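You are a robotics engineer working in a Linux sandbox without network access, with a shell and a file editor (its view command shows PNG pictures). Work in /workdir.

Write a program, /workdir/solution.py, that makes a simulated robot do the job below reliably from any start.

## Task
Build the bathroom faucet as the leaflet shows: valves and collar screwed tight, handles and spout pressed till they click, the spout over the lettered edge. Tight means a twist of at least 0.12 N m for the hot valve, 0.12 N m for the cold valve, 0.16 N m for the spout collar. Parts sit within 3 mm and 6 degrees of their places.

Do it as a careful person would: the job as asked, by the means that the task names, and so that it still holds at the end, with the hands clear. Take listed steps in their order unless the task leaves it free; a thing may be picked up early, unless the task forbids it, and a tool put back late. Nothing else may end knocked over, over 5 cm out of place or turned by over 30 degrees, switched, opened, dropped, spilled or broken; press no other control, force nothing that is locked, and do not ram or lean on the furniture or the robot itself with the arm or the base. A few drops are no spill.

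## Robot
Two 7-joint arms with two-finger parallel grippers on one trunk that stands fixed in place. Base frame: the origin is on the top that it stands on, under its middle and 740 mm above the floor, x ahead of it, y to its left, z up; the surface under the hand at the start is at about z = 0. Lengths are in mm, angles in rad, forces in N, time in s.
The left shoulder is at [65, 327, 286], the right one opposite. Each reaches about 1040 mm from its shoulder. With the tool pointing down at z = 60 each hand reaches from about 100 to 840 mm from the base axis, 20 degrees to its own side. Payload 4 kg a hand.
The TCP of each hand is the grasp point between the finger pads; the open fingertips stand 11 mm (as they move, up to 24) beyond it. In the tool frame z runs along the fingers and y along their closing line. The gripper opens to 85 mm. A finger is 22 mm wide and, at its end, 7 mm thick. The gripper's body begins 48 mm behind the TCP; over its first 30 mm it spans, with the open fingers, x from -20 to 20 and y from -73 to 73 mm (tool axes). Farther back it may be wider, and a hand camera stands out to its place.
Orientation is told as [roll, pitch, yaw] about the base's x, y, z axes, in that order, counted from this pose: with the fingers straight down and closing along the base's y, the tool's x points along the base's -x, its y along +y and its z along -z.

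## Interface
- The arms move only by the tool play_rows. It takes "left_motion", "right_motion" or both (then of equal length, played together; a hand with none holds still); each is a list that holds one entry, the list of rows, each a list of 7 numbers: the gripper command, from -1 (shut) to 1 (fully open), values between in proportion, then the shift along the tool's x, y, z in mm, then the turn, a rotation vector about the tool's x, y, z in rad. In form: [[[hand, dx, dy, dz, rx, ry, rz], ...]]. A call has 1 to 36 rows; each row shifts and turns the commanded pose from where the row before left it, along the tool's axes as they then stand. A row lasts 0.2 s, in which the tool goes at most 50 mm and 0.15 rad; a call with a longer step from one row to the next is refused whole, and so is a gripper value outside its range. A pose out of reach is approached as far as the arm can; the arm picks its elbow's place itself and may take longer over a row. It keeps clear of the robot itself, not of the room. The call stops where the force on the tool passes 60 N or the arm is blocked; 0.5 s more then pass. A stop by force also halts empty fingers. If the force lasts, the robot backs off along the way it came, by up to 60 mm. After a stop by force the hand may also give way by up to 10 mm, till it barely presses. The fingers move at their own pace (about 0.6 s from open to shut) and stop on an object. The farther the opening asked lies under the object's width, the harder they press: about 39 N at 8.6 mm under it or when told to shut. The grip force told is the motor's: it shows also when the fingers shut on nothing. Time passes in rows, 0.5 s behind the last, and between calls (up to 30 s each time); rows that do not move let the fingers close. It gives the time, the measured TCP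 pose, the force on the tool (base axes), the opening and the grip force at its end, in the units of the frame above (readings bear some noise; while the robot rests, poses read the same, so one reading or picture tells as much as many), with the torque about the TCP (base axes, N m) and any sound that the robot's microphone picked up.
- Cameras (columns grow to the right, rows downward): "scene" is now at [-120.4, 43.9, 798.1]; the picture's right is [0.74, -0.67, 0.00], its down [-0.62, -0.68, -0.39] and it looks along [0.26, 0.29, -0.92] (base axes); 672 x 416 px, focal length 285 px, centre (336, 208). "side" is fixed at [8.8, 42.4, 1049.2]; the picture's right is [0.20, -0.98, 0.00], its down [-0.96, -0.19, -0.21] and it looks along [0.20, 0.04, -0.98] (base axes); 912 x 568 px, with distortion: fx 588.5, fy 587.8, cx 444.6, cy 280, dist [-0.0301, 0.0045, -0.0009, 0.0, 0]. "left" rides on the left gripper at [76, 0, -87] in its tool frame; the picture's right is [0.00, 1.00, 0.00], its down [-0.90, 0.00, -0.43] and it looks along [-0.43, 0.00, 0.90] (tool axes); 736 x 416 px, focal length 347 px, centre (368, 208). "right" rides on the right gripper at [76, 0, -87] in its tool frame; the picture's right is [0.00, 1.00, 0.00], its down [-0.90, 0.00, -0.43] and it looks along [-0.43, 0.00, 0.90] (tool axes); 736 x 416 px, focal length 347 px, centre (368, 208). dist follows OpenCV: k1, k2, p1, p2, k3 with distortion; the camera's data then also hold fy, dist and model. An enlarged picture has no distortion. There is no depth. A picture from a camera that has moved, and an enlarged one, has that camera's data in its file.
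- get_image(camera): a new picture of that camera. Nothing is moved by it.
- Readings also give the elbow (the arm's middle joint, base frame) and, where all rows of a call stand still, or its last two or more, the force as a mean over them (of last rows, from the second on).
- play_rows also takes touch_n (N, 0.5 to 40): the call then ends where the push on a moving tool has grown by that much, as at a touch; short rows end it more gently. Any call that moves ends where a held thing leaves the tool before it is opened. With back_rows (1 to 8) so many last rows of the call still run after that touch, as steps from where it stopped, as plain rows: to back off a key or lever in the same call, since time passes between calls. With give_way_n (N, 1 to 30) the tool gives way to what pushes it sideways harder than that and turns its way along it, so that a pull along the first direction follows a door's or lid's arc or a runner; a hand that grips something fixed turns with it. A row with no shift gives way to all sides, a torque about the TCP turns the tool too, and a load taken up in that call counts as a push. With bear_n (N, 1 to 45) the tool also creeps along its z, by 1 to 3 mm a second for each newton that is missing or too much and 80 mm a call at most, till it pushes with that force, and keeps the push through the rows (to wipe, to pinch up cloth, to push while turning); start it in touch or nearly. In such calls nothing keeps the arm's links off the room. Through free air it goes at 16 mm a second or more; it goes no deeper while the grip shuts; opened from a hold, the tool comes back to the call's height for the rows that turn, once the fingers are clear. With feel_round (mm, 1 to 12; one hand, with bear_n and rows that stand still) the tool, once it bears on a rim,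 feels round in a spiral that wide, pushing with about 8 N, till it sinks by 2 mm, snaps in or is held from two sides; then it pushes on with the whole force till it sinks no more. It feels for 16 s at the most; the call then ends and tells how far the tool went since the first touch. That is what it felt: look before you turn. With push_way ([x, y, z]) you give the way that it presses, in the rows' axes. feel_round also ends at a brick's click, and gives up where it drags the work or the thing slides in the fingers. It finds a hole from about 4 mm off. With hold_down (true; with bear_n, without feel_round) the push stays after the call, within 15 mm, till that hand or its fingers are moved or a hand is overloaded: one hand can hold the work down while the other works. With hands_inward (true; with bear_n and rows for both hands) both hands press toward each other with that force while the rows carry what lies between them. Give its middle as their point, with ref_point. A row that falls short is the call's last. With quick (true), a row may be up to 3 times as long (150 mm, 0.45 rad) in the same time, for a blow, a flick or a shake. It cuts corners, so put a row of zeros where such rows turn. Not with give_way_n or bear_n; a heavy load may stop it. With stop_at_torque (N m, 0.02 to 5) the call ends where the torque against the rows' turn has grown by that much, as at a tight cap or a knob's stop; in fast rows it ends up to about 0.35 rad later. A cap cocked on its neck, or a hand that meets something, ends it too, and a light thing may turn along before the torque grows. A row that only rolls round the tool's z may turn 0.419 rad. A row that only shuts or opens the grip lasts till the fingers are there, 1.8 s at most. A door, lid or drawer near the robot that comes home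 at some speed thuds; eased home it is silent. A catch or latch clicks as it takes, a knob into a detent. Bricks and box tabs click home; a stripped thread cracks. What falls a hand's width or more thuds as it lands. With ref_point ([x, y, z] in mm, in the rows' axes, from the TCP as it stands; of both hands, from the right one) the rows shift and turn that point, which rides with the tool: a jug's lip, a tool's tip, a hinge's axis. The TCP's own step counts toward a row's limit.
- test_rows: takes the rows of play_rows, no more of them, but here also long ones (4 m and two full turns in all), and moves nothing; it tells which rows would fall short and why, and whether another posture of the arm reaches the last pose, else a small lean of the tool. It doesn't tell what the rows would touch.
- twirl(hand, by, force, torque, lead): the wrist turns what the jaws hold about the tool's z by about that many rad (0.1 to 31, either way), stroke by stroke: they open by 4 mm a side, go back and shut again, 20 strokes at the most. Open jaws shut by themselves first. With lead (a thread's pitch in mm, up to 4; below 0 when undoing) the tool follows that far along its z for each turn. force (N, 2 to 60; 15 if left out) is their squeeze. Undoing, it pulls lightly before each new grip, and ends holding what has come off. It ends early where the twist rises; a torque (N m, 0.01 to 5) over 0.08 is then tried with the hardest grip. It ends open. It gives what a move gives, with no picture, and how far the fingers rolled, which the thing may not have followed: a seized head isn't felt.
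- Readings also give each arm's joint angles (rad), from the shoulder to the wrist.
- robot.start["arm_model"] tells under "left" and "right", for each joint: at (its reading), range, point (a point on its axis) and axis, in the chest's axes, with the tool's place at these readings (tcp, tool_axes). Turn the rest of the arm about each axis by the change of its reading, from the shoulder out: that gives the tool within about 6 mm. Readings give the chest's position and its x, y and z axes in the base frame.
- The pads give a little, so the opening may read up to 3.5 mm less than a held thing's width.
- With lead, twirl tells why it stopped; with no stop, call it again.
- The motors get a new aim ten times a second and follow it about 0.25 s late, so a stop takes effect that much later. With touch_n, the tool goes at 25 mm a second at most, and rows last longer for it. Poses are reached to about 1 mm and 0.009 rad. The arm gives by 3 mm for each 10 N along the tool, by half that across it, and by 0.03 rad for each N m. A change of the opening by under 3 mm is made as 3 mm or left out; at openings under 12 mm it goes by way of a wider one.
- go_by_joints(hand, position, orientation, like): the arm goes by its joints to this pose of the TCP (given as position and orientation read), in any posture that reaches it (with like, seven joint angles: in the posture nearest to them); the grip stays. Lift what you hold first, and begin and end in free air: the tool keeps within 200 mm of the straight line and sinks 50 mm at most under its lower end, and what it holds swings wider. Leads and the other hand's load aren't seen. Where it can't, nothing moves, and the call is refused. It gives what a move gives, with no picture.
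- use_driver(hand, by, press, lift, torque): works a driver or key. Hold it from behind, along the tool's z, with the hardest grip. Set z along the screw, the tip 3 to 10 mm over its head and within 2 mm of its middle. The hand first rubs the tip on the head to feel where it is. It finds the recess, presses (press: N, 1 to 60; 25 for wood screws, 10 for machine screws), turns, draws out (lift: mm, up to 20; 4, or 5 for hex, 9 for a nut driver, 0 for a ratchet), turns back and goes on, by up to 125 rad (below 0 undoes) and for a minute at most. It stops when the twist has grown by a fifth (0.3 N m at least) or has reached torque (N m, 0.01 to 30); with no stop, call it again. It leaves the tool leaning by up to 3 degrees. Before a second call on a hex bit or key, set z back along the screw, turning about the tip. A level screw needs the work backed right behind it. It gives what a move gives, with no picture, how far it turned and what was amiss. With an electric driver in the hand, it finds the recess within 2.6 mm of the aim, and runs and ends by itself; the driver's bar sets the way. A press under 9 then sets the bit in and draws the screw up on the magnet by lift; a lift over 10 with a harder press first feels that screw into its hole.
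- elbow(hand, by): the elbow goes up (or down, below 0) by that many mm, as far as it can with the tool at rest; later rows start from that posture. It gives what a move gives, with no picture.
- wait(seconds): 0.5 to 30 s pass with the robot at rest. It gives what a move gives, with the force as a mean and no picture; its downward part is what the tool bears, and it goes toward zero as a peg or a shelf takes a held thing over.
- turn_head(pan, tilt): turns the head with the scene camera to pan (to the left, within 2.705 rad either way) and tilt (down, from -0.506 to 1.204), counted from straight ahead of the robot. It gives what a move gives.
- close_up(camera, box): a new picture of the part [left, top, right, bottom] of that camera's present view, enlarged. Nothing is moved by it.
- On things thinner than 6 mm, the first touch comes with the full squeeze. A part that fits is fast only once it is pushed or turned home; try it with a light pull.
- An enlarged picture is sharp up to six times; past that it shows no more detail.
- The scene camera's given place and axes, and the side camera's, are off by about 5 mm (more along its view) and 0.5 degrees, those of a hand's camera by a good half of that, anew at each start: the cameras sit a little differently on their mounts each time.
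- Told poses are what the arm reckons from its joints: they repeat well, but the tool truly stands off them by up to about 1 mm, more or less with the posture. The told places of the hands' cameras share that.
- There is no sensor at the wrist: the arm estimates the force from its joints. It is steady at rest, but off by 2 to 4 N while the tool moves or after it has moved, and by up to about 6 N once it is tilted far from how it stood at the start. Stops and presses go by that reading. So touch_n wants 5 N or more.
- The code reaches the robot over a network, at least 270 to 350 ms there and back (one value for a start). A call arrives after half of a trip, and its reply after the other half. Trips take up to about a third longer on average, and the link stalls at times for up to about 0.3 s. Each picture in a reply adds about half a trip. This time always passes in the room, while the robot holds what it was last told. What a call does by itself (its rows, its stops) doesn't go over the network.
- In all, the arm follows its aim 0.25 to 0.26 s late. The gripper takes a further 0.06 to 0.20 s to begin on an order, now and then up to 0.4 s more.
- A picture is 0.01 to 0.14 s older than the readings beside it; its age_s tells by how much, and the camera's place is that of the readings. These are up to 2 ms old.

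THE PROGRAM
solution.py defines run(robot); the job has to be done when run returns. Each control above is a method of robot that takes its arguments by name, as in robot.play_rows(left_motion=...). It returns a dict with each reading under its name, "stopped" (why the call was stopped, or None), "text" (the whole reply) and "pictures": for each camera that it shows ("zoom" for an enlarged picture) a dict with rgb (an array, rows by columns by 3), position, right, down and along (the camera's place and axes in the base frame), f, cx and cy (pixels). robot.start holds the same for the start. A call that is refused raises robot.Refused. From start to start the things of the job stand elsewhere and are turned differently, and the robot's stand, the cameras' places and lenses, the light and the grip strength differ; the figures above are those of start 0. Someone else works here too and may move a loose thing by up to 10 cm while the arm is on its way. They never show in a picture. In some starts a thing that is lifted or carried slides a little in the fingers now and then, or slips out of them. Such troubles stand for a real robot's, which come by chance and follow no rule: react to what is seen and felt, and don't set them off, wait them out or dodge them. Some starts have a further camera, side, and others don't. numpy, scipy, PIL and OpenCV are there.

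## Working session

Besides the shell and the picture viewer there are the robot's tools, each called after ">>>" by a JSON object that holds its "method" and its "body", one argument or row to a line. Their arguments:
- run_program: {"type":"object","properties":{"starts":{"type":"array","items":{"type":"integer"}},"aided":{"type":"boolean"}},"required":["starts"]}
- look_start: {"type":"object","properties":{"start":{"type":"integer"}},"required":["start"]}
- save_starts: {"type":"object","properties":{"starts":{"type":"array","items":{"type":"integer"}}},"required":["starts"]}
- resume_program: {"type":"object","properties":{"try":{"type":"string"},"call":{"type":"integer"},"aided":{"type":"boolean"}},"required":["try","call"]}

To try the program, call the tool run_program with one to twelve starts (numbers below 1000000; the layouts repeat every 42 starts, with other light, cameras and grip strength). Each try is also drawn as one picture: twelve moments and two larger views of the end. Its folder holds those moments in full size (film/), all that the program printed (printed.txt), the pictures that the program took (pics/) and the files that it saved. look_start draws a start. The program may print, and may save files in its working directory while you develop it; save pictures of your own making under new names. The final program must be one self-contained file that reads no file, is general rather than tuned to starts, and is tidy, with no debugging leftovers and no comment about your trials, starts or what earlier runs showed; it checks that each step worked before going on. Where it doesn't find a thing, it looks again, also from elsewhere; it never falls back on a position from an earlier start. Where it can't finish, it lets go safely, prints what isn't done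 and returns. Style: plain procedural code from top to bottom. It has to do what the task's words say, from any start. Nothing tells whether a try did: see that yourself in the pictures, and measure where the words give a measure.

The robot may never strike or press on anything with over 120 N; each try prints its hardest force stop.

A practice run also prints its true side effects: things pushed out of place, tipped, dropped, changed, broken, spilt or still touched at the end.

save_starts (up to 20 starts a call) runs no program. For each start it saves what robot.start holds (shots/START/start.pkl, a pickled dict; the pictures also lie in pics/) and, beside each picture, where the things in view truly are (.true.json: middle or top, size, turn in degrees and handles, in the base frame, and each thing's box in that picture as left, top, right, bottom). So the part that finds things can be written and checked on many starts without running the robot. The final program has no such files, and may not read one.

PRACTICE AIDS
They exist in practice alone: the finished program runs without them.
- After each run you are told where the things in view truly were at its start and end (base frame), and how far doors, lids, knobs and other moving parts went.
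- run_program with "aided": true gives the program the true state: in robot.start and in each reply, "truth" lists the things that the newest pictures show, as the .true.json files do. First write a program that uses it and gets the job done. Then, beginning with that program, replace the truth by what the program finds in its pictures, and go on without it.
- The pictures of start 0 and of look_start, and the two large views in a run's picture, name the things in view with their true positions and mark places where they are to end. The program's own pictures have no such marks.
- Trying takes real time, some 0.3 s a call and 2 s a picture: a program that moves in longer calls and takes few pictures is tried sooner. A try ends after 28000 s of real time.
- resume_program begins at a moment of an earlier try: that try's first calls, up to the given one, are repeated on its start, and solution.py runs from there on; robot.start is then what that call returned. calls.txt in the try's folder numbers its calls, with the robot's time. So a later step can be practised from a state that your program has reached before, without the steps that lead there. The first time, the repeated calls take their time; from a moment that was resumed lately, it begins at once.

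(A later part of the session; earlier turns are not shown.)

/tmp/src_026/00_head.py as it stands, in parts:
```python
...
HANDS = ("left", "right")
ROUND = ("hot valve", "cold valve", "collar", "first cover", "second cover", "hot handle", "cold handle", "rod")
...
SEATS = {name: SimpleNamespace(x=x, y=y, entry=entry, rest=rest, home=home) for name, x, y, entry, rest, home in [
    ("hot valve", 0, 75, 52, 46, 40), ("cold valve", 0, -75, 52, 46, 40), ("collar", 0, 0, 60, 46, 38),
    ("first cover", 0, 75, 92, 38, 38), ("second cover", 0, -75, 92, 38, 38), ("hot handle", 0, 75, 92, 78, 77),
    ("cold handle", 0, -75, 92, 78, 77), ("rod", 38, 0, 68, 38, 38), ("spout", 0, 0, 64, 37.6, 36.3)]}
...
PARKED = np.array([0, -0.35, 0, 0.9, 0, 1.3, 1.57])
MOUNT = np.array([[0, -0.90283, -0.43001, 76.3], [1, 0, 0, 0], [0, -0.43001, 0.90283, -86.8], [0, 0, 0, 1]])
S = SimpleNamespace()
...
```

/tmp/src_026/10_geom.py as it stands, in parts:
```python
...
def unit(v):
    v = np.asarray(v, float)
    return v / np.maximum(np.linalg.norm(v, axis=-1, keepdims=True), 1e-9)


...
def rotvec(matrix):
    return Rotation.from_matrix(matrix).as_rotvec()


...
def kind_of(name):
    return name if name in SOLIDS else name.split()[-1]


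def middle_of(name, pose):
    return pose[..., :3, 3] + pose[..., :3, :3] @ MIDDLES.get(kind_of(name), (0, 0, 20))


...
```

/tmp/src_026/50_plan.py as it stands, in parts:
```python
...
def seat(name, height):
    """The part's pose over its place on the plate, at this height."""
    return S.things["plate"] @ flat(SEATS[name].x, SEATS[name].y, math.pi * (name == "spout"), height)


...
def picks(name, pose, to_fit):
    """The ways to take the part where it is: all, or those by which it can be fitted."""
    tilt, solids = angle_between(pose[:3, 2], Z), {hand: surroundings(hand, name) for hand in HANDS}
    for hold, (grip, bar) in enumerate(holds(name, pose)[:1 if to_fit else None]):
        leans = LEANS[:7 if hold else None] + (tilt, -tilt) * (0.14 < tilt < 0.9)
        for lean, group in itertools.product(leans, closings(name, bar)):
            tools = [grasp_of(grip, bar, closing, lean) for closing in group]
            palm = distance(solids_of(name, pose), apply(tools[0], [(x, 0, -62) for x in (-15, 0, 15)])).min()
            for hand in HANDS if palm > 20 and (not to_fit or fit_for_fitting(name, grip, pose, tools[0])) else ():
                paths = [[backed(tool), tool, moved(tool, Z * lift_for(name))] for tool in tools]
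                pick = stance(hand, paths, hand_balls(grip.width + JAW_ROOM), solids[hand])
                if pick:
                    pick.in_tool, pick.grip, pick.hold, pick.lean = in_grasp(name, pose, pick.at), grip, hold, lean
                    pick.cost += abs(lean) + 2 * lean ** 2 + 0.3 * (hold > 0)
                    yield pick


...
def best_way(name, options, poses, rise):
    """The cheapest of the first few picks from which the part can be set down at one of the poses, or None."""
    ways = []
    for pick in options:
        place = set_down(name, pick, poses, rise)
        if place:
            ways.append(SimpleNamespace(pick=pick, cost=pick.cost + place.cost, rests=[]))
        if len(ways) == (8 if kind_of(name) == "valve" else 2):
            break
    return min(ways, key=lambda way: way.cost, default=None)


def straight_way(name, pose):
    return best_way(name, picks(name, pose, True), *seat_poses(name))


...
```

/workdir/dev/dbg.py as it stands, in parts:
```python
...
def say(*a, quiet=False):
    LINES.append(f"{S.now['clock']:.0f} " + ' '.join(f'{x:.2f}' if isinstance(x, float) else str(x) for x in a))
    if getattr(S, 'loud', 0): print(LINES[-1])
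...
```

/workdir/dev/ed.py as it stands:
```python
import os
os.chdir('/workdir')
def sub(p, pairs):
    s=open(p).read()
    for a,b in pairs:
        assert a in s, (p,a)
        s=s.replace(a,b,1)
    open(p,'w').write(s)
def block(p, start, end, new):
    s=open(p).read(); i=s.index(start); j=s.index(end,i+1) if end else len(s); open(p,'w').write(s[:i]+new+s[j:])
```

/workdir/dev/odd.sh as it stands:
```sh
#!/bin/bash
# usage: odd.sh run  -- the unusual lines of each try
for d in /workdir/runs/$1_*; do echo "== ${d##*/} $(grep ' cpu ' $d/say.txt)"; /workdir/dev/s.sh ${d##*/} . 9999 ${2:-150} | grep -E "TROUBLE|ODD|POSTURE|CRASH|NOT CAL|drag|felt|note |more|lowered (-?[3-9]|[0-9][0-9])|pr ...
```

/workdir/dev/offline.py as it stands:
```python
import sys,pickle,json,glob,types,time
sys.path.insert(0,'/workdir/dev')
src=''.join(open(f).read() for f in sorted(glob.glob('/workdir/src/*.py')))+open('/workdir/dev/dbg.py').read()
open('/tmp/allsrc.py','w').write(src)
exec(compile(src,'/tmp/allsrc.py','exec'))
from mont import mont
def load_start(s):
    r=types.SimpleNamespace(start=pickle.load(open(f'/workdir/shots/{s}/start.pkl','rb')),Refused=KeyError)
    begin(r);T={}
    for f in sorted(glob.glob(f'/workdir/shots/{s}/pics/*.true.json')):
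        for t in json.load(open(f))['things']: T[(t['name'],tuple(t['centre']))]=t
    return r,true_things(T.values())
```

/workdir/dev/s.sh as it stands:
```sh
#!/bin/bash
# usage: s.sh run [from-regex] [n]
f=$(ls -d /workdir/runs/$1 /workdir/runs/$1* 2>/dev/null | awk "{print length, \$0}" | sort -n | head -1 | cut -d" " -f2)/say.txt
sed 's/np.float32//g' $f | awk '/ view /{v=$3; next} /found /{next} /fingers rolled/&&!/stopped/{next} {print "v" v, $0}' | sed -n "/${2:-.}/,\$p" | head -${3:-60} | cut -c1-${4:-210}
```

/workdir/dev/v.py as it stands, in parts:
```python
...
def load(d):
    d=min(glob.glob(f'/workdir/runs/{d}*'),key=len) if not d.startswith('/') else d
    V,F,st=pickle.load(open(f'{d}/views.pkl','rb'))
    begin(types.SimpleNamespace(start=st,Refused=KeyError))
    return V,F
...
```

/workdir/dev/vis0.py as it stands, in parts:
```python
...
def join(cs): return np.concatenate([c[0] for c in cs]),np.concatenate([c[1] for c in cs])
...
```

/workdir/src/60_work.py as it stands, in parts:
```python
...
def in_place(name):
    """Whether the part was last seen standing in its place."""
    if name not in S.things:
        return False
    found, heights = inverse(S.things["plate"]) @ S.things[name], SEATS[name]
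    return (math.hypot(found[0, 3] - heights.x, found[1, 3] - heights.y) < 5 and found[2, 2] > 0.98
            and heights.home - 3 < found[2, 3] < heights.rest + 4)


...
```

```bash
cd /workdir; dev/s.sh 026_start4 " rod " 18 170; echo; dev/s.sh 026_start41 " collar " 14 170; echo;  dev/s.sh 026_start41 " rod " 18 170; cd dev; python3 v.py 026_start4 83,84,85,86,87,88
```

```text
v73 964 rod [761.2  -9.6   4.3] z[   0.    0. 1000.] y0.00 ('right', -0.79, True)
v75 980     track rod [0.58 0.61 0.62 0.51 0.39 0.46] 0.62 [-0.51  2.02 -1.43] [ 0.    0.   -0.07]
v75 980   seen [760.7  -7.6   2.9] z[   0.    0. 1000.] y-0.07 off [2.52 0.  ]
v76 998     track rod [0.6  0.75 0.9  0.76 0.75 0.75] 0.9 [0.99 0.27 0.83] [-0.    0.01 -0.  ]
v77 998   plate 0.07 [-0.03  0.33  0.09]
v77 1004   lowered 1.70 [ 0.7  0.9 -2.4]
v78 1007     track rod [0.81 0.8  0.82 0.46 0.48 0.34] 0.81 [ 0.01  0.01 -0.  ] [-0.  0. -0.]
v78 1007   seat 0.81 0.42 0.96 [38. -0. 38.] z[   0.   -1. 1000.] y0.00
v79 1012     track rod [0.71 0.72 0.71 0.69 0.19 0.25] 0.75 [0.4  1.66 0.27] [ 0.02 -0.01 -0.  ]
v79 1012   seat 0.75 0.39 1.00 [39.7 -0.4 38.3] z[ -21.    5. 1000.] y0.00
v79 1012 spout [683.7  10.2   5.5] z[   0.    0. 1000.] y-1.88 ('left', 0, True)
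v81 1026   seen [687.8  11.5   5. ] z[   0.    0. 1000.] y-1.88 off [4.36 0.01]
v82 1042     track spout end [0.15 0.18 0.19 0.3  0.22 0.21] 0.3 [3.06 4.16 4.41] [-0.02  0.01  0.  ]
v83 1042     track spout end [0.07 0.18 0.19 0.13 0.22 0.19] 0.3 [34.56 -4.89 -4.52] [ 0.04  0.37 -0.  ]
v84 1042   plate 0.24 [-0.68  0.08 -0.01]
v84 1048   lowered 25.00 [-1.3  1.4 -0.1]
v85 1050     track spout end [0.14 0.17 0.17 0.17 0.21 0.16] 0.31 [1.04 3.84 0.08] [-0.05 -0.03 -0.  ]
v86 1050     track spout end [0.07 0.21 0.18 0.21 0.18 0.15] 0.24 [19.96 -3.24 -2.37] [ 0.02  0.17 -0.  ]

v37 601 collar [ 268.9 -189.3   -0.9] z[   0.    0. 1000.] y0.00 ('left', 0, True)
v39 615   seen [ 269.9 -188.9    0.1] z[   0.    0. 1000.] y0.00 off [1.44 0.  ]
v39 628 ODD go_by_joints {'hand': 'left'} stopped (left hand): the held thing left the tool; the commanded pose is now the measured one
v39 628 TROUBLE collar the left arm was stopped: stopped (left hand): the held thing left the tool; the commanded pose is now the measured one
v39 628 TROUBLE collar the collar has slipped out
v40 630 collar [ 316.9 -132.6   18.9] z[ 973. -229.    0.] y-0.23 None
v40 630   drag left [-43.47 -11.65   0.  ] 0
v42 638 collar [ 343.1 -138.1   19. ] z[-974.  225.    0.] y2.91 None
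v42 638   drag left [ 38.97 -22.5    0.  ] 0
v46 658 collar [ 377.1 -163.2   19.7] z[-974.  226.    0.] y2.91 ('left', -0.66, False)
v48 668   seen [ 377.8 -162.8   18.4] z[-976.  219.    0.] y2.92 off [1.48 0.01]
v48 691 collar [257.5  40.4  -0.1] z[  -0.   -2. 1000.] y0.26 ('left', 0, True)
v50 696   seen [257.2  40.5   1. ] z[   0.    0. 1000.] y0.00 off [1.17 0.  ]
v51 713     track collar [0.77 0.77 0.77 0.76 0.67 0.61] 0.77 [ 0.13 -0.14  1.26] [ 0.    0.01 -0.  ]

v79 1031 rod [717.9 -36.4   5. ] z[   0.    0. 1000.] y0.00 ('right', -0.79, True)
v81 1040   seen [720.3 -37.    3.6] z[   0.    0. 1000.] y0.00 off [2.78 0.  ]
v82 1053     track rod [0.73 0.86 0.86 0.88 0.81 0.77] 0.88 [ 0.03 -0.5  -1.4 ] [0.01 0.   0.  ]
v83 1053   plate 0.12 [ 0.17  0.15 -0.  ]
v83 1059   lowered -0.10 [ 2.4 -3.6 -2.2]
v84 1062     track rod [0.59 0.93 0.67 0.91 0.46 0.49] 0.93 [ 0.87 -0.47 -0.56] [ 0.01 -0.02 -0.  ]
v84 1062   seat 0.93 0.50 1.00 [37.5 -0.9 37.4] z[  -6.   19. 1000.] y0.00
v85 1065     track rod [0.43 0.86 0.87 0.79 0.36 0.42] 0.87 [-0.03 -0.23 -3.05] [ 0.03 -0.01 -0.  ]
v85 1065   seat 0.87 0.46 1.00 [37.8  0.  34.9] z[ -26.    7. 1000.] y0.00
v85 1065 rod [469.4 -10.3  34.9] z[  -7.  -26. 1000.] y1.58 ('right', 0, True)
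v87 1069     track rod [0.62 0.64 0.3  0.74 0.36 0.28] 0.74 [-0.4   0.87  1.54] [-0.    0.   -0.03]
v87 1069   seen [469.   -9.5  36.5] z[  -8.  -26. 1000.] y1.55 off [1.82 0.  ]
v87 1079 ODD play_rows {} stopped in row 1 (right hand): the held thing left the tool; the commanded pose is now the measured one
v87 1079 TROUBLE rod the rod has slipped out
v88 1080     track rod [0.29 0.79 0.84 0.45 0.29 0.46] 0.84 [-0.36  0.14  0.57] [-0.01 -0.02 -0.  ]
v88 1080   seat 0.84 0.44 1.00 [38.1  0.4 38.6] z[   5.   22. 1000.] y-0.00
v89 1082     track rod [0.39 0.8  0.69 0.88 0.74 0.37] 0.88 [ 0.24  0.12 -1.09] [ 0.01 -0.02  0.  ]
v89 1082   seat 0.88 0.43 1.00 [38.1 -0.2 36.9] z[  -7.   22. 1000.] y0.00
```

View /workdir/view/a.png

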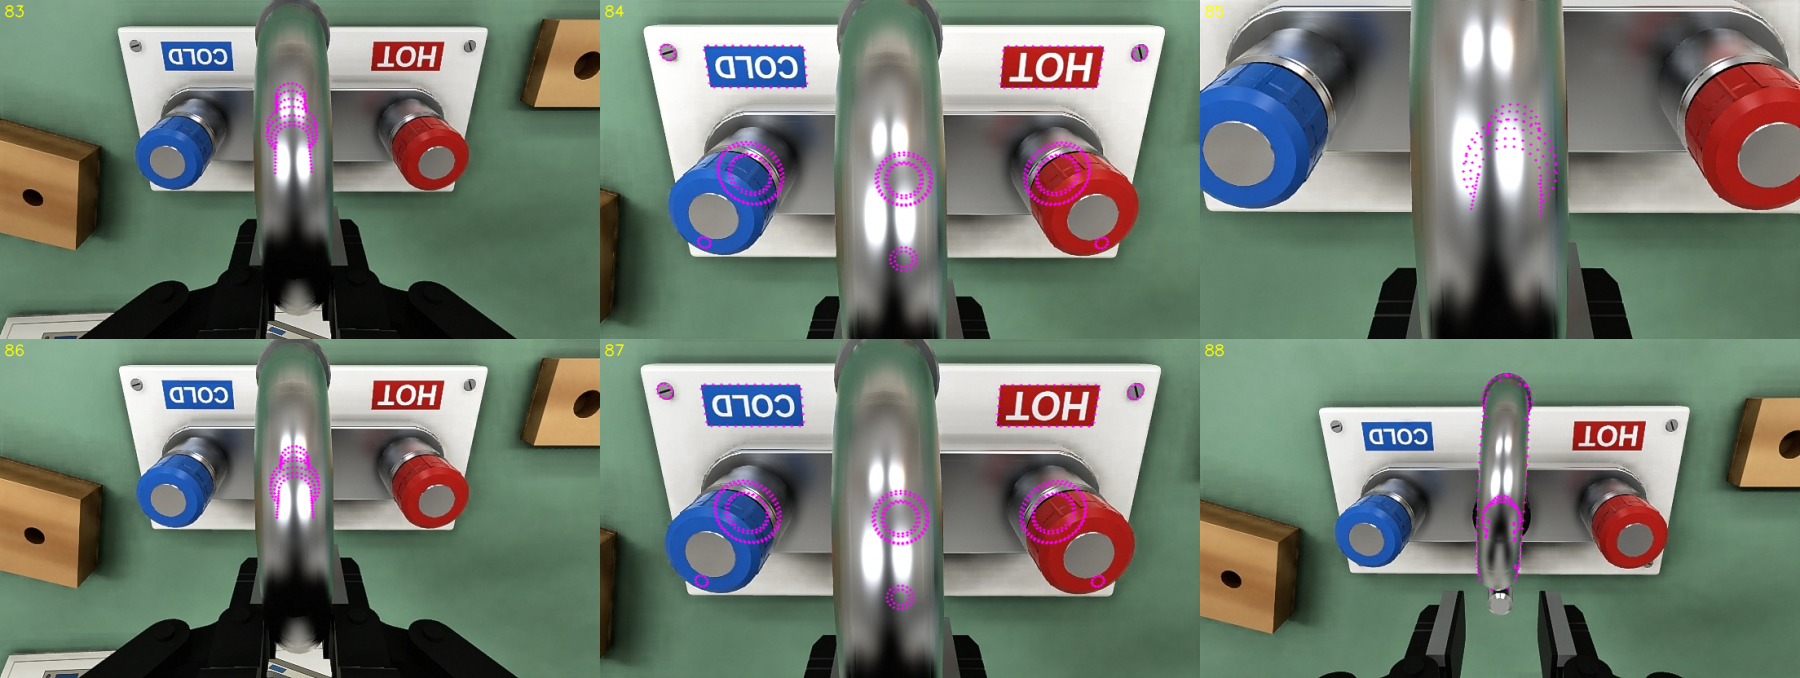

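```bash
cd /workdir/dev; cat > e1.py <<'E'
from ed import *
sub('/workdir/src/50_plan.py', [
('''                    pick.cost += abs(lean) + 2 * lean ** 2 + 0.3 * (hold > 0)
''', '''                    hides_its_end = name == "spout" and to_fit and pick.in_tool[0, 0] > 0
                    pick.cost += abs(lean) + 2 * lean ** 2 + 0.3 * (hold > 0) + 2 * hides_its_end
'''),
('''(8 if kind_of(name) == "valve" else 2)''', '''(8 if kind_of(name) in ("valve", "spout") else 2)'''),
])
sub('/workdir/src/60_work.py', [
('''heights.home - 3 < found[2, 3]''', '''heights.home - 7 < found[2, 3]'''),
])
E
python3 e1.py; cat > t5.py <<'E'
from offline import *
o=''
for s in range(42):
    r,T=load_start(s)
    if 'plate' not in T or 'spout' not in T: continue
    S.things=T; S.table=np.array([[-377,-700],[473,700.]]); S.now=dict(S.now)
    for h in HANDS: S.now[h+'_joint angles']=PARKED
    for n in ROUND: T[n]=seat(n,SEATS[n].home)
    w=straight_way('spout',T['spout'])
    o+=f" {s}:"+(f"{w.pick.hand[0]}{w.pick.lean:.1f}{'BLIND'*int(w.pick.in_tool[0,0]>0)}" if w else 'NONE')
print(o)
E
OMP_NUM_THREADS=1 python3 t5.py; ./build.sh dev/dbg.py
```

```text
 0:r0.0 1:r0.0 2:r0.0 3:r0.0 4:l0.0 5:r0.0 6:r0.0 7:l0.0 8:r0.0 9:r0.0 10:r0.0 11:r0.0 12:r0.0 15:r0.0 16:r0.0 17:r0.0 18:r0.0 19:r0.0 20:r0.0 21:r0.0 23:r0.0 24:r0.0 25:r0.0 26:r0.0 27:l0.0 28:r0.0 30:l0.0 33:l0.0 34:r0.0 35:r0.0 36:r0.0 37:r0.0 39:r0.0 40:l0.0 41:r0.0
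```

>>> {"method": "run_program", "body": {
  "starts": [48,50,55,56,57,59,61,62,64,65]
}}

```text
start 48: the program ran to its end; ended at 1106 s after 414 calls; force stops 0; side effects: none; picture: runs/027_start48/film.png
truly, at the start (base frame, mm): valve cover middle [401.0, 232.0, 19.0], turned -39.0 degrees; valve cover middle [446.0, 443.0, 19.0], turned 24.0 degrees; plug rod middle [377.0, -224.0, 41.0], turned -64.0 degrees; hot valve middle [94.0, 40.0, 12.0], turned 6.0 degrees; hot faucet handle middle [216.0, 127.0, 13.0], turned -145.0 degrees; cold valve middle [394.0, 47.0, 12.0], turned -174.0 degrees; cold faucet handle middle [132.0, -232.0, 13.0], turned 36.0 degrees; spout collar middle [414.0, 138.0, 13.0], turned 132.0 degrees; faucet spout middle [312.0, -172.0, 80.0], turned -64.0 degrees; leaflet middle [641.0, 91.0, 133.0], turned -83.0 degrees; spout block middle [360.0, -188.0, 17.0], turned -64.0 degrees; valve block middle [262.0, 315.0, 10.0], turned -90.0 degrees
truly, at the end (base frame, mm): valve cover middle [302.0, 155.0, 57.0], turned -53.0 degrees; valve cover middle [302.0, 5.0, 57.0], turned -49.0 degrees; plug rod middle [340.0, 80.0, 74.0], turned -19.0 degrees; hot valve middle [302.0, 155.0, 66.0], turned -163.0 degrees; hot faucet handle middle [302.0, 155.0, 90.0], turned -175.0 degrees; cold valve middle [302.0, 5.0, 66.0], turned 122.0 degrees; cold faucet handle middle [302.0, 5.0, 90.0], turned -39.0 degrees; spout collar middle [302.0, 80.0, 52.0], turned 135.0 degrees; faucet spout middle [268.0, 81.0, 111.0], turned -91.0 degrees
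The faucet is built.

start 50: the program ran to its end; ended at 1035 s after 383 calls; force stops 0; side effects: none; picture: runs/027_start50/film.png
truly, at the start (base frame, mm): valve cover middle [520.0, 551.0, 19.0], turned -150.0 degrees; valve cover middle [372.0, 525.0, 19.0], turned 55.0 degrees; plug rod middle [402.0, -67.0, 41.0], turned -79.0 degrees; hot valve middle [366.0, 394.0, 12.0], turned -11.0 degrees; hot faucet handle middle [419.0, 191.0, 13.0], turned 134.0 degrees; cold faucet handle middle [173.0, 8.0, 13.0], turned 98.0 degrees; spout collar middle [401.0, 301.0, 13.0], turned 73.0 degrees; faucet spout middle [352.0, 0.0, 80.0], turned -79.0 degrees; leaflet middle [630.0, 235.0, 133.0], turned -90.0 degrees; spout block middle [394.0, -28.0, 17.0], turned -79.0 degrees; valve block middle [262.0, 465.0, 10.0], turned -90.0 degrees
truly, at the end (base frame, mm): valve cover middle [302.0, 304.0, 57.0], turned -180.0 degrees; valve cover middle [302.0, 156.0, 57.0], turned -6.0 degrees; plug rod middle [340.0, 230.0, 74.0], turned -64.0 degrees; hot valve middle [302.0, 305.0, 66.0], turned -170.0 degrees; hot faucet handle middle [302.0, 305.0, 90.0], turned 149.0 degrees; cold faucet handle middle [302.0, 155.0, 90.0], turned 82.0 degrees; spout collar middle [302.0, 230.0, 52.0], turned 73.0 degrees; faucet spout middle [268.0, 230.0, 111.0], turned -90.0 degrees
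The faucet is built.

start 55: the program ran to its end; ended at 1046 s after 382 calls; force stops 0; side effects: none; picture: runs/027_start55/film.png
truly, at the start (base frame, mm): valve cover middle [143.0, 228.0, 19.0], turned -43.0 degrees; valve cover middle [345.0, 269.0, 19.0], turned 135.0 degrees; plug rod middle [379.0, -289.0, 41.0], turned -72.0 degrees; hot valve middle [417.0, 59.0, 12.0], turned 10.0 degrees; hot faucet handle middle [163.0, 3.0, 13.0], turned -118.0 degrees; cold valve middle [396.0, 161.0, 12.0], turned 122.0 degrees; cold faucet handle middle [123.0, -151.0, 13.0], turned 117.0 degrees; spout collar middle [414.0, -126.0, 13.0], turned 50.0 degrees; faucet spout middle [322.0, -228.0, 80.0], turned -72.0 degrees; leaflet middle [641.0, 71.0, 133.0], turned -95.0 degrees; spout block middle [367.0, -250.0, 17.0], turned -72.0 degrees; valve block middle [262.0, 215.0, 10.0], turned -90.0 degrees
truly, at the end (base frame, mm): valve cover middle [302.0, -95.0, 57.0], turned -87.0 degrees; valve cover middle [302.0, 55.0, 57.0], turned 136.0 degrees; plug rod middle [340.0, -20.0, 74.0], turned -12.0 degrees; hot valve middle [302.0, 55.0, 66.0], turned 60.0 degrees; hot faucet handle middle [302.0, 55.0, 90.0], turned -132.0 degrees; cold valve middle [302.0, -95.0, 66.0], turned 108.0 degrees; cold faucet handle middle [302.0, -95.0, 90.0], turned 132.0 degrees; spout collar middle [302.0, -20.0, 52.0], turned 35.0 degrees; faucet spout middle [268.0, -20.0, 111.0], turned -90.0 degrees
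The faucet is built.

start 56: the program ran to its end; ended at 1329 s after 494 calls; force stops 0; side effects: none; picture: runs/027_start56/film.png
truly, at the start (base frame, mm): valve cover middle [74.0, 222.0, 19.0], turned -65.0 degrees; valve cover middle [164.0, 76.0, 19.0], turned -136.0 degrees; plug rod middle [290.0, -304.0, 41.0], turned -83.0 degrees; hot valve middle [388.0, 135.0, 12.0], turned 4.0 degrees; hot faucet handle middle [165.0, -171.0, 13.0], turned -122.0 degrees; cold valve middle [221.0, -58.0, 12.0], turned 173.0 degrees; cold faucet handle middle [415.0, -84.0, 13.0], turned -150.0 degrees; spout collar middle [430.0, -7.0, 13.0], turned 60.0 degrees; faucet spout middle [245.0, -234.0, 80.0], turned -83.0 degrees; leaflet middle [625.0, 26.0, 133.0], turned -78.0 degrees; spout block middle [285.0, -264.0, 17.0], turned -83.0 degrees
truly, at the end (base frame, mm): valve cover middle [301.0, -95.0, 57.0], turned 130.0 degrees; valve cover middle [303.0, 55.0, 57.0], turned -152.0 degrees; plug rod middle [340.0, -20.0, 74.0], turned -8.0 degrees; hot valve middle [302.0, 55.0, 66.0], turned 67.0 degrees; hot faucet handle middle [302.0, 55.0, 90.0], turned -77.0 degrees; cold valve middle [302.0, -95.0, 66.0], turned -45.0 degrees; cold faucet handle middle [302.0, -95.0, 90.0], turned -165.0 degrees; spout collar middle [302.0, -20.0, 52.0], turned 45.0 degrees; faucet spout middle [268.0, -20.0, 111.0], turned -89.0 degrees
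The faucet is built.

start 57: the program ran to its end; ended at 1402 s after 565 calls; force stops 0; side effects: none; picture: runs/027_start57/film.png
truly, at the start (base frame, mm): valve cover middle [174.0, 389.0, 19.0], turned -50.0 degrees; valve cover middle [374.0, 560.0, 19.0], turned 35.0 degrees; plug rod middle [457.0, -22.0, 41.0], turned -76.0 degrees; hot valve middle [352.0, 447.0, 12.0], turned 127.0 degrees; hot faucet handle middle [214.0, 235.0, 13.0], turned -24.0 degrees; cold valve middle [454.0, 389.0, 12.0], turned 180.0 degrees; cold faucet handle middle [403.0, 197.0, 13.0], turned 32.0 degrees; spout collar middle [419.0, 283.0, 13.0], turned -57.0 degrees; faucet spout middle [404.0, 42.0, 80.0], turned -76.0 degrees; spout block middle [447.0, 17.0, 17.0], turned -76.0 degrees; valve block middle [262.0, 515.0, 10.0], turned -90.0 degrees; leaflet middle [635.0, 316.0, 133.0], turned -92.0 degrees
truly, at the end (base frame, mm): valve cover middle [302.0, 206.0, 57.0], turned -125.0 degrees; valve cover middle [302.0, 354.0, 57.0], turned 5.0 degrees; plug rod middle [341.0, 280.0, 74.0], turned -76.0 degrees; hot valve middle [302.0, 355.0, 66.0], turned -151.0 degrees; hot faucet handle middle [302.0, 355.0, 90.0], turned -114.0 degrees; cold valve middle [302.0, 205.0, 66.0], turned -104.0 degrees; cold faucet handle middle [302.0, 205.0, 90.0], turned 31.0 degrees; spout collar middle [302.0, 280.0, 52.0], turned -26.0 degrees; faucet spout middle [268.0, 280.0, 111.0], turned -91.0 degrees
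The faucet is built.

start 59: the program ran to its end; ended at 1059 s after 389 calls; force stops 0; side effects: none; picture: runs/027_start59/film.png
truly, at the start (base frame, mm): valve cover middle [121.0, 204.0, 19.0], turned 9.0 degrees; valve cover middle [375.0, 194.0, 19.0], turned -161.0 degrees; plug rod middle [298.0, -113.0, 41.0], turned -84.0 degrees; hot valve middle [106.0, 20.0, 12.0], turned 92.0 degrees; hot faucet handle middle [112.0, -166.0, 13.0], turned -47.0 degrees; cold valve middle [364.0, 398.0, 12.0], turned 50.0 degrees; cold faucet handle middle [401.0, -132.0, 13.0], turned 6.0 degrees; spout collar middle [358.0, 262.0, 13.0], turned 113.0 degrees; faucet spout middle [254.0, -42.0, 80.0], turned -84.0 degrees; leaflet middle [548.0, 195.0, 133.0], turned -87.0 degrees; spout block middle [294.0, -73.0, 17.0], turned -84.0 degrees; valve block middle [212.0, 365.0, 10.0], turned -90.0 degrees
truly, at the end (base frame, mm): valve cover middle [252.0, 205.0, 57.0], turned -6.0 degrees; valve cover middle [252.0, 55.0, 57.0], turned -162.0 degrees; plug rod middle [290.0, 130.0, 74.0], turned -68.0 degrees; hot valve middle [252.0, 205.0, 66.0], turned -131.0 degrees; hot faucet handle middle [252.0, 205.0, 90.0], turned 13.0 degrees; cold valve middle [252.0, 55.0, 66.0], turned -59.0 degrees; cold faucet handle middle [252.0, 55.0, 90.0], turned 36.0 degrees; spout collar middle [252.0, 130.0, 52.0], turned 127.0 degrees; faucet spout middle [218.0, 130.0, 111.0], turned -90.0 degrees
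The faucet is built.

start 61: the program ran to its end; ended at 1056 s after 410 calls; force stops 0; side effects: none; picture: runs/027_start61/film.png
truly, at the start (base frame, mm): valve cover middle [425.0, 412.0, 19.0], turned 55.0 degrees; valve cover middle [419.0, 300.0, 19.0], turned 157.0 degrees; plug rod middle [353.0, -60.0, 41.0], turned -110.0 degrees; hot valve middle [88.0, 212.0, 12.0], turned -130.0 degrees; hot faucet handle middle [388.0, 193.0, 13.0], turned 22.0 degrees; cold valve middle [187.0, 252.0, 12.0], turned -85.0 degrees; cold faucet handle middle [485.0, -47.0, 13.0], turned 68.0 degrees; spout collar middle [395.0, 498.0, 13.0], turned -134.0 degrees; faucet spout middle [345.0, 23.0, 80.0], turned -110.0 degrees; spout block middle [367.0, -22.0, 17.0], turned -110.0 degrees; leaflet middle [644.0, 266.0, 133.0], turned -95.0 degrees; valve block middle [262.0, 465.0, 10.0], turned -90.0 degrees
truly, at the end (base frame, mm): valve cover middle [302.0, 305.0, 57.0], turned 40.0 degrees; valve cover middle [302.0, 155.0, 57.0], turned 127.0 degrees; plug rod middle [340.0, 230.0, 74.0], turned -86.0 degrees; hot valve middle [302.0, 305.0, 66.0], turned -66.0 degrees; hot faucet handle middle [302.0, 305.0, 90.0], turned 7.0 degrees; cold valve middle [302.0, 155.0, 66.0], turned -133.0 degrees; cold faucet handle middle [302.0, 155.0, 90.0], turned 97.0 degrees; spout collar middle [302.0, 230.0, 52.0], turned 136.0 degrees; faucet spout middle [268.0, 231.0, 111.0], turned -91.0 degrees
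The faucet is built.

start 62: the program ran to its end; ended at 1023 s after 383 calls; force stops 0; side effects: none; picture: runs/027_start62/film.png
truly, at the start (base frame, mm): valve cover middle [402.0, 34.0, 19.0], turned 52.0 degrees; valve cover middle [160.0, 297.0, 19.0], turned 134.0 degrees; plug rod middle [300.0, -74.0, 41.0], turned -85.0 degrees; hot valve middle [364.0, 445.0, 12.0], turned -23.0 degrees; hot faucet handle middle [415.0, -152.0, 13.0], turned 66.0 degrees; cold valve middle [246.0, 556.0, 12.0], turned 152.0 degrees; cold faucet handle middle [162.0, 182.0, 13.0], turned 176.0 degrees; spout collar middle [364.0, 513.0, 13.0], turned -90.0 degrees; faucet spout middle [258.0, -2.0, 80.0], turned -85.0 degrees; spout block middle [297.0, -34.0, 17.0], turned -85.0 degrees; leaflet middle [645.0, 140.0, 133.0], turned -88.0 degrees; valve block middle [262.0, 415.0, 10.0], turned -90.0 degrees
truly, at the end (base frame, mm): valve cover middle [302.0, 255.0, 57.0], turned 82.0 degrees; valve cover middle [302.0, 105.0, 57.0], turned 135.0 degrees; plug rod middle [340.0, 181.0, 74.0], turned -70.0 degrees; hot valve middle [302.0, 255.0, 66.0], turned -150.0 degrees; hot faucet handle middle [302.0, 255.0, 90.0], turned 111.0 degrees; cold valve middle [302.0, 105.0, 66.0], turned -73.0 degrees; cold faucet handle middle [302.0, 105.0, 90.0], turned 161.0 degrees; spout collar middle [302.0, 180.0, 52.0], turned -164.0 degrees; faucet spout middle [268.0, 180.0, 111.0], turned -90.0 degrees
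The faucet is built.

start 64: the program ran to its end; ended at 1085 s after 403 calls; force stops 0; side effects: none; picture: runs/027_start64/film.png
truly, at the start (base frame, mm): valve cover middle [293.0, 441.0, 19.0], turned -44.0 degrees; valve cover middle [347.0, 551.0, 19.0], turned -65.0 degrees; plug rod middle [260.0, -87.0, 41.0], turned -98.0 degrees; hot valve middle [350.0, 190.0, 12.0], turned 18.0 degrees; hot faucet handle middle [135.0, 26.0, 13.0], turned -102.0 degrees; cold valve middle [283.0, 159.0, 12.0], turned -178.0 degrees; cold faucet handle middle [368.0, 28.0, 13.0], turned 102.0 degrees; spout collar middle [297.0, 295.0, 13.0], turned -54.0 degrees; faucet spout middle [235.0, -8.0, 80.0], turned -98.0 degrees; spout block middle [266.0, -47.0, 17.0], turned -98.0 degrees; leaflet middle [537.0, 236.0, 133.0], turned -86.0 degrees
truly, at the end (base frame, mm): valve cover middle [202.0, 305.0, 57.0], turned -29.0 degrees; valve cover middle [202.0, 155.0, 57.0], turned -125.0 degrees; plug rod middle [240.0, 230.0, 74.0], turned -68.0 degrees; hot valve middle [202.0, 305.0, 66.0], turned -149.0 degrees; hot faucet handle middle [202.0, 305.0, 90.0], turned 123.0 degrees; cold valve middle [202.0, 155.0, 66.0], turned -135.0 degrees; cold faucet handle middle [202.0, 155.0, 90.0], turned 132.0 degrees; spout collar middle [202.0, 230.0, 52.0], turned -54.0 degrees; faucet spout middle [168.0, 231.0, 111.0], turned -91.0 degrees
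The faucet is built.

start 65: the program ran to its end; ended at 1109 s after 422 calls; force stops 0; side effects: none; picture: runs/027_start65/film.png
truly, at the start (base frame, mm): valve cover middle [173.0, 482.0, 19.0], turned 118.0 degrees; valve cover middle [445.0, 521.0, 19.0], turned -110.0 degrees; plug rod middle [319.0, -36.0, 41.0], turned -87.0 degrees; hot valve middle [184.0, 196.0, 12.0], turned -153.0 degrees; hot faucet handle middle [118.0, -47.0, 13.0], turned 111.0 degrees; cold valve middle [332.0, 514.0, 12.0], turned -9.0 degrees; cold faucet handle middle [491.0, 75.0, 13.0], turned -11.0 degrees; spout collar middle [433.0, 588.0, 13.0], turned -101.0 degrees; faucet spout middle [280.0, 37.0, 80.0], turned -87.0 degrees; spout block middle [317.0, 4.0, 17.0], turned -87.0 degrees; valve block middle [262.0, 515.0, 10.0], turned -90.0 degrees; leaflet middle [634.0, 189.0, 133.0], turned -88.0 degrees
truly, at the end (base frame, mm): valve cover middle [301.0, 205.0, 57.0], turned 43.0 degrees; valve cover middle [302.0, 355.0, 57.0], turned -140.0 degrees; plug rod middle [340.0, 281.0, 74.0], turned -72.0 degrees; hot valve middle [302.0, 355.0, 66.0], turned 135.0 degrees; hot faucet handle middle [302.0, 355.0, 90.0], turned -174.0 degrees; cold valve middle [302.0, 205.0, 66.0], turned -152.0 degrees; cold faucet handle middle [302.0, 205.0, 90.0], turned 4.0 degrees; spout collar middle [302.0, 280.0, 52.0], turned -177.0 degrees; faucet spout middle [268.0, 280.0, 111.0], turned -91.0 degrees
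The faucet is built.
```

```bash
cd /workdir; cp -r src /tmp/src_027; dev/odd.sh 027 130 10
```

```text
== 027_start48 1106 cpu 46.41
== 027_start50 1034 cpu 45.85
== 027_start55 1046 cpu 42.34
v52 893     press 45 [-1.1 -1.4 43.8] [301.1, 53.8, 126.4] heard: snap
== 027_start56 1329 cpu 129.23
v69 993 ODD go_by_joints {'hand': 'left'} stopped (left hand): the held thing left the tool; the commanded pose is now the measure
v69 993 TROUBLE spout the left arm was stopped: stopped (left hand): the held thing left the tool; the commanded pose is now the m
v69 993 TROUBLE spout the spout has slipped out
v78 1066 TROUBLE spout the spout has slipped out
v78 1067 ODD go_by_joints {'hand': 'left'} stopped (left hand): the held thing left the tool; the commanded pose is now the measur
v102 1289 ODD play_rows {} left hand out of reach, approached as far as the arm can: row 2 (row 2: joint 6 at its end (1 is at the
== 027_start57 1402 cpu 57.53
v26 144   lowered 5.00 [1.9 1.2 0.7]
v28 151   lowered 4.90 [2.4 0.6 0.8]
v28 163   felt the left tool went since the first touch: [5.9, 7.6, 0.6]
v30 173   lowered 4.90 [0.9 1.1 1.5]
v30 179   felt the left tool went since the first touch: [-4.4, 0.1, -5.7] | stopped in row 2 (left hand): it sank and bears again
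v38 390   lowered 5.80 [-1.3 -0.9 -0.1]
v40 397   lowered 4.30 [ 0.8 -1.1  0.1]
v40 415   felt the left tool went since the first touch: [-1.4, -0.1, -0.2]
v42 424   lowered 8.00 [-0.3 -0.8  0.2]
v42 431   felt the left tool went since the first touch: [-0.1, 0.0, 0.0] | stopped in row 2 (left hand): it sank and bears again,
== 027_start59 1059 cpu 43.48
v17 132   lowered 6.60 [-3.9  1.4  1.4]
v19 140   lowered 6.10 [-2.7  1.4  2.2]
v19 146   felt the right tool went since the first touch: [-3.3, 3.1, -5.7] | stopped in row 2 (right hand): it sank and bears aga
== 027_start61 1056 cpu 48.55
== 027_start62 1022 cpu 46.37
v59 876     press 45 [ 0.4 -1.7 43.9] [301.6, 254.3, 126.4] heard: snap
v66 925     press 45 [ 0.3 -1.7 44.5] [302.2, 104.1, 126.4] heard: snap
== 027_start64 1085 cpu 49.91
== 027_start65 1109 cpu 47.53
v35 415   lowered 4.70 [-0.5 -1.3  0.6]
v37 422   lowered 5.20 [-2.1 -1.9  0.2]
v37 427   felt the right tool went since the first touch: [1.8, -2.3, -5.2] | stopped in row 2 (right hand): it sank and bears aga
```

```bash
cd /workdir; dev/s.sh 027_start57 " hot valve" 20 150 | grep -v " plate "; dev/s.sh 027_start57 " cold valve" 36 150| grep -v " plate "; echo; dev/s.sh 027_start56 " spout " 60 190 | tail -24; cd dev; python3 v.py 027_start57 25,27,29,37,39,41
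```

```text
v22 113 hot valve [331.4 432.7  11.6] z[799. 601.   0.] y0.65 ('left', 0.66, True)
v24 119   seen [330.5 431.1  12.3] z[800. 600.   0.] y0.64 off [1.88 0.  ]
v25 139     track hot valve [0.64 0.7  0.71 0.61 0.48 0.58] 0.71 [-3.96 -0.04  5.11] [-0.   -0.09  0.  ]
v26 144   lowered 5.00 [1.9 1.2 0.7]
v27 146     track hot valve [0.7  0.61 0.44 0.58 0.59 0.64] 0.7 [-0.13  0.03  0.18] [-0.   -0.01  0.  ]
v28 151   lowered 4.90 [2.4 0.6 0.8]
v28 163   felt the left tool went since the first touch: [5.9, 7.6, 0.6]
v29 168     track hot valve [0.7  0.63 0.64 0.61 0.66 0.57] 0.7 [ 0.02 -0.01 -0.26] [-0.  0.  0.]
v30 173   lowered 4.90 [0.9 1.1 1.5]
v30 179   felt the left tool went since the first touch: [-4.4, 0.1, -5.7] | stopped in row 2 (left hand): it sank and bears again, or is held from tw
v31 184     track hot valve [0.2  0.44 0.36 0.23 0.44 0.35] 0.44 [-0.41  0.18  2.93] [-0.   -0.01  0.9 ]
v31 184   seat 0.44 0.27 0.00 [-0.4 75.2 45.9] z[ -13.   -1. 1000.] y0.90
v32 188     track hot valve [0.39 0.81 0.82 0.64 0.66 0.6 ] 0.82 [0.72 0.13 5.23] [ 0.   -0.   -0.17]
v32 188   seat 0.82 0.60 0.92 [ 0.7 75.1 48.2] z[  -1.   -1. 1000.] y-0.17
v33 196 screw left 8 7.00
v33 345     0.10 0.80 35.20 [ 0.3  0.3 -0.5] 1.05 fingers rolled: 1.047 | strokes: 3 | stopped: the twist at the wrist rose to the torque asked for
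v34 360 cold valve [453.6 362.   11.3] z[  -6. 1000.    0.] y1.58 ('left', -0.79, True)
v36 368   seen [453.3 362.6  11.3] z[   0. 1000.    0.] y1.57 off [0.67 0.01]
v37 385     track cold valve [0.64 0.66 0.64 0.65 0.6  0.59] 0.69 [ 3.5   0.36 -4.27] [-0.01  0.02  0.  ]
v38 390   lowered 5.80 [-1.3 -0.9 -0.1]
v39 392     track cold valve [0.5  0.49 0.59 0.47 0.5  0.39] 0.6 [-2.09 -0.51  1.5 ] [ 0.01  0.   -0.  ]
v40 397   lowered 4.30 [ 0.8 -1.1  0.1]
v40 415   felt the left tool went since the first touch: [-1.4, -0.1, -0.2]
v41 419     track cold valve [0.36 0.6  0.57 0.59 0.51 0.41] 0.6 [ 0.39  0.41 -3.9 ] [0.   0.01 0.  ]
v42 424   lowered 8.00 [-0.3 -0.8  0.2]
v42 431   felt the left tool went since the first touch: [-0.1, 0.0, 0.0] | stopped in row 2 (left hand): it sank and bears again, or is held from two
v43 435     track cold valve [0.64 0.57 0.53 0.43 0.42 0.54] 0.64 [-0.46 -0.21 -0.18] [-0.   -0.02  0.  ]
v44 440   lowered 8.90 [ 0.2 -0.1 -1.5]
v44 447   felt the left tool went since the first touch: [-0.1, -0.2, 0.0] | stopped in row 2 (left hand): it sank and bears again, or is held from tw
v45 451     track cold valve [0.58 0.58 0.54 0.55 0.56 0.29] 0.58 [-0.45 -0.03 -0.69] [-0.   -0.02 -0.  ]
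v46 456   lowered 8.80 [-1.  -1.7  0.6]
v46 463   felt the left tool went since the first touch: [-0.1, -0.2, -0.1] | stopped in row 2 (left hand): it sank and bears again, or is held from t
v46 466 TROUBLE cold valve there is no place to put the cold valve down
v47 467     track cold valve [0.46 0.59 0.58 0.36 0.54 0.5 ] 0.6 [ 5.79 -0.02 11.6 ] [-0.    0.23  0.  ]
v49 470     track cold valve [0.68 0.52 0.55 0.64 0.64 0.48] 0.68 [ 0.35 -0.01  0.31] [0.   0.01 0.  ]
v50 475   lowered 8.40 [ 0.1 -0.2  0.4]
v50 492   felt the left tool went since the first touch: [1.9, -2.0, 0.4]
v51 497     track cold valve [0.58 0.58 0.46 0.45 0.5  0.44] 0.58 [-0.11  0.02 -0.03] [ 0. -0. -0.]
v52 501   lowered 8.20 [ 0.7 -0.1  0. ]
v52 519   felt the left tool went since the first touch: [3.5, 4.2, 0.5]
v53 523     track cold valve [0.68 0.55 0.56 0.43 0.5  0.36] 0.68 [0.14 0.06 0.22] [-0.    0.01  0.  ]
v54 528   lowered 7.90 [ 0.4 -1.1  0.3]
v54 545   felt the left tool went since the first touch: [0.0, 2.8, -0.2]

v84 1102 spout [ 48.2 -47.4  10.4] z[ 620. -784.    0.] y0.67 ('left', -0.79, True)
v86 1123     track spout [0.41 0.43 0.38 0.28 0.34 0.39] 0.41 [ 0.09 -0.27 -0.04] [-0.  0.  0.]
v94 1165 spout [ 46.5 -46.1  10.6] z[ 626. -780.    0.] y0.68 ('left', 0.26, False)
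v96 1178   seen [ 47.2 -47.8   9.7] z[ 636. -772.    0.] y0.69 off [1.82 0.01]
v96 1202 spout [ 387.3 -267.8    9.6] z[707. 707.   0.] y2.36 ('left', -0.66, True)
v98 1214   seen [ 386.  -268.4   16.9] z[710. 701. -68.] y2.35 off [1.5  0.01]
v98 1246 spout [ 540.6 -178.7   12.1] z[-966. -258.    0.] y-1.31 ('left', 0.66, True)
v100 1257   seen [ 539.7 -179.    10. ] z[-966. -260.    0.] y-1.31 off [0.97 0.  ]
v101 1279     track spout end [0.76 0.78 0.81 0.72 0.81 0.82] 0.82 [ 1.98  0.25 -3.38] [-0.    0.03 -0.  ]
v102 1279   plate 0.19 [-0.34 -0.2  -0.11]
v102 1286   lowered 0.10 [-0.9  0.5 -1. ]
v102 1289 ODD play_rows {} left hand out of reach, approached as far as the arm can: row 2 (row 2: joint 6 at its end (1 is at the shoulder); short by 26.0 mm and 0.0 rad)
v103 1289     track spout [0.11 0.43 0.33 0.33 0.38 0.37] 0.43 [0.55 0.3  0.33] [ 0.   -0.03 -0.08]
v103 1289   seat 0.43 0.29 0.21 [ 0.6  0.3 37.3] z[ -25.   -1. 1000.] y3.07
v104 1298     track spout [0.53 0.68 0.66 0.61 0.68 0.53] 0.68 [-0.2  -0.41  1.42] [-0.   -0.01 -0.08]
v104 1298   seat 0.68 0.61 1.00 [-0.2 -0.4 38.4] z[ -10.    1. 1000.] y3.06
v105 1303   plate 0.22 [-0.27  0.11  0.23]
v105 1312     press 14 [ 1.2  0.  13.9] [302.6, -20.7, 160.0] 
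v105 1315     press 24 [ 1.2  1.3 24.3] [304.3, -20.4, 158.7] heard: snap
v106 1319     track spout [0.67 0.73 0.7  0.66 0.7  0.54] 0.76 [-0.86  0.13 -2.89] [ 0.    0.01 -0.01]
v106 1319   seat 0.76 0.71 0.86 [-0.9  0.1 34.1] z[  10.   -3. 1000.] y3.13
v107 1322     track rod [0.86 0.85 0.86 0.89 0.89 0.47] 0.86 [ 0.01 -0.21  0.24] [ 0.  0. -0.]
v107 1322   seat 0.86 0.43 1.00 [38.  -0.2 38.2] z[   1.   -0. 1000.] y0.00
v107 1329 cpu 129.23
```

View /workdir/view/a.png

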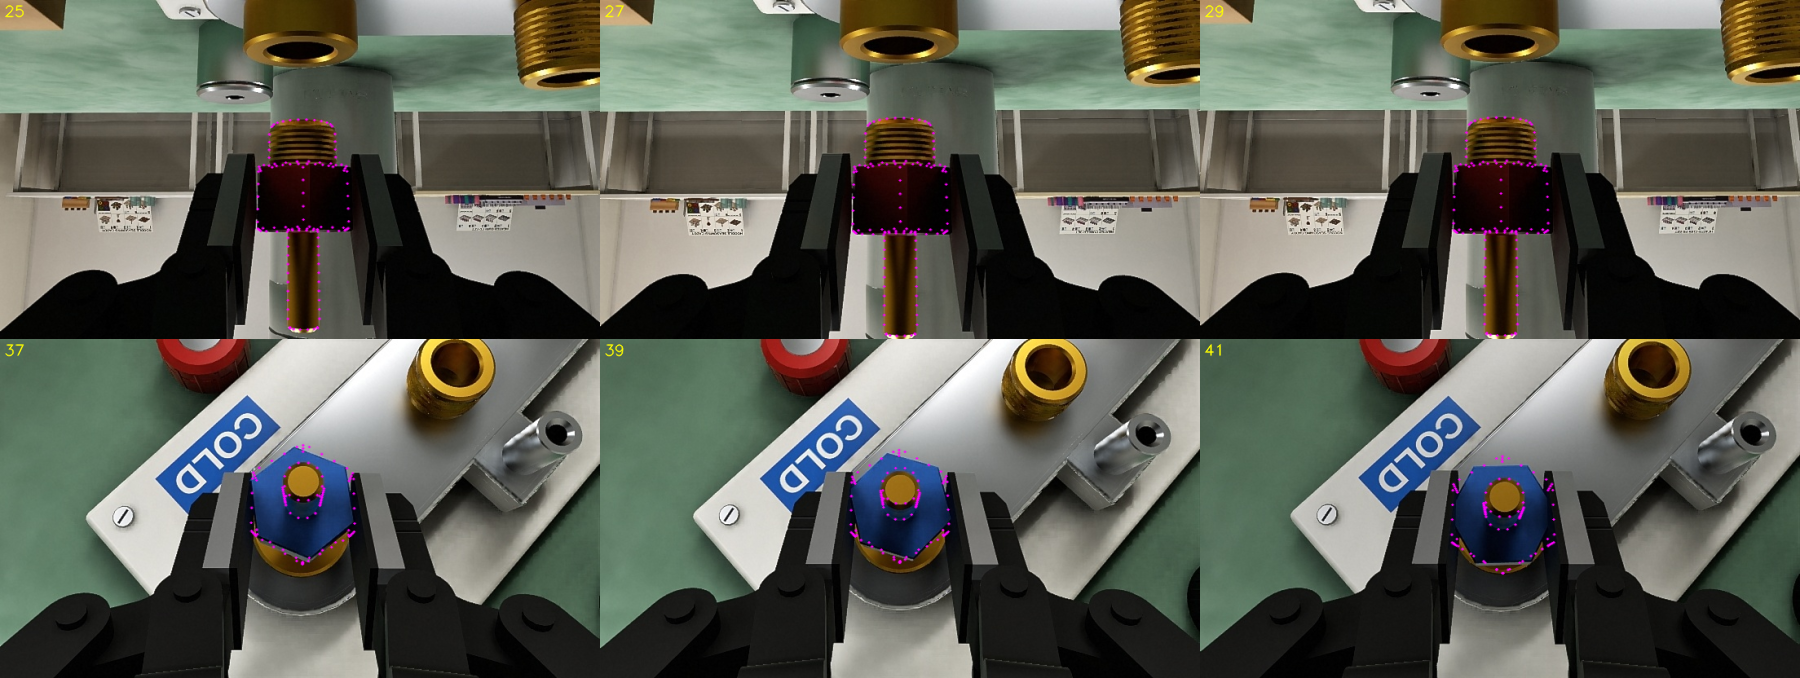

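```bash
cd /workdir/dev; cat > q6.py <<'E'
from v import *
import re
C=[]
for d in sorted(glob.glob('/workdir/runs/02[4-7]_*')):
    V,F=load(d); L=open(d+'/say.txt').read().split('\n'); last=None
    for f in F:
        l=V[f['n']]
        if l['held'] and l['held']['name']==f['name'] and 'valve' in f['name'] and np.allclose(f['cam'],l['mount'][l['tag']]):
            first=last!=f['name']; last=f['name']
            if not first: continue
            i=next(i for i,x in enumerate(L) if f" view {f['n']} " in x)
            low=next((float(x.split()[2]) for x in L[i:] if 'lowered' in x),99)
            C.append((d[-11:],l,f['pose'],low))
pickle.dump(C,open('/tmp/held.pkl','wb'))
for side in (0,1):
    o=[]
    for d,l,p,low in C:
        p0=l['held']['in_tool']; m0,m=middle_of('hot valve',p0),middle_of('hot valve',p); los=unit(m0-MOUNT[:3,3])
        if (abs(los@p0[:3,2])>.7)==side: o.append(f"{(m-m0)@los:.1f}/{(m-m0)@np.cross(Y,los):.1f}/{rotvec(p[:3,:3]@p0[:3,:3].T)[1]:.2f}"+'!'*(low>3.01))
    print(['side','top'][side],len(o),' '.join(o))
E
OMP_NUM_THREADS=1 python3 q6.py
```

```text
side 31 0.7/0.3/-0.01 2.0/-0.6/-0.05! 2.3/-1.4/-0.12! 1.0/-0.3/0.00 -0.1/-0.5/-0.06 1.1/-0.2/0.00 1.8/-0.1/-0.04 0.8/-0.4/-0.01 0.8/-0.2/0.01 1.6/-0.8/0.04 1.0/-0.2/0.00 5.3/-1.0/-0.24! 2.5/-0.1/-0.00 -1.8/-0.3/-0.08 0.8/-0.2/0.00 1.0/-0.1/-0.00 1.6/0.4/-0.03! 2.2/-0.3/0.06 0.9/0.1/0.00! 0.9/-0.1/0.00 1.2/-0.2/-0.00 -0.0/-0.2/0.02 1.1/0.2/0.00 0.3/-0.1/0.00 1.4/-0.2/-0.06 2.7/0.4/-0.02 4.6/-0.0/-0.09! 4.0/-0.4/-0.04! 0.5/-0.0/0.00 1.3/0.2/0.03 -1.7/0.3/0.05!
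top 39 2.0/-0.1/-0.02 -0.2/-0.4/-0.01 1.8/-0.6/-0.02 1.6/0.3/-0.01 0.6/-0.2/-0.00 0.6/0.0/-0.02 -2.3/-0.1/0.01! 1.6/0.1/0.11 -0.1/-0.3/-0.01 0.5/0.0/-0.00 -1.5/-0.4/0.03 0.2/0.3/-0.01 2.0/-0.1/0.01 0.2/0.2/-0.02 0.8/0.3/0.00 0.1/-0.1/-0.01 2.5/-0.7/-0.02 1.7/0.5/0.04 -0.3/-0.5/-0.01 -0.1/-0.3/-0.02 4.4/-0.4/-0.04 3.2/-0.1/-0.02 0.3/-0.3/-0.01 -0.1/0.1/-0.01 0.1/0.0/-0.01 0.7/-0.2/-0.00 -0.3/-0.5/-0.01 0.7/-0.1/-0.01 -0.5/-0.3/0.02 2.5/-0.3/-0.02 -0.1/0.1/-0.01 0.1/0.1/-0.02 -5.6/0.0/0.02! 0.0/-0.3/-0.01 -3.5/0.3/0.05 -0.1/0.2/-0.00 3.2/-0.0/-0.03 1.1/-0.0/-0.02 0.1/-0.2/-0.02
```

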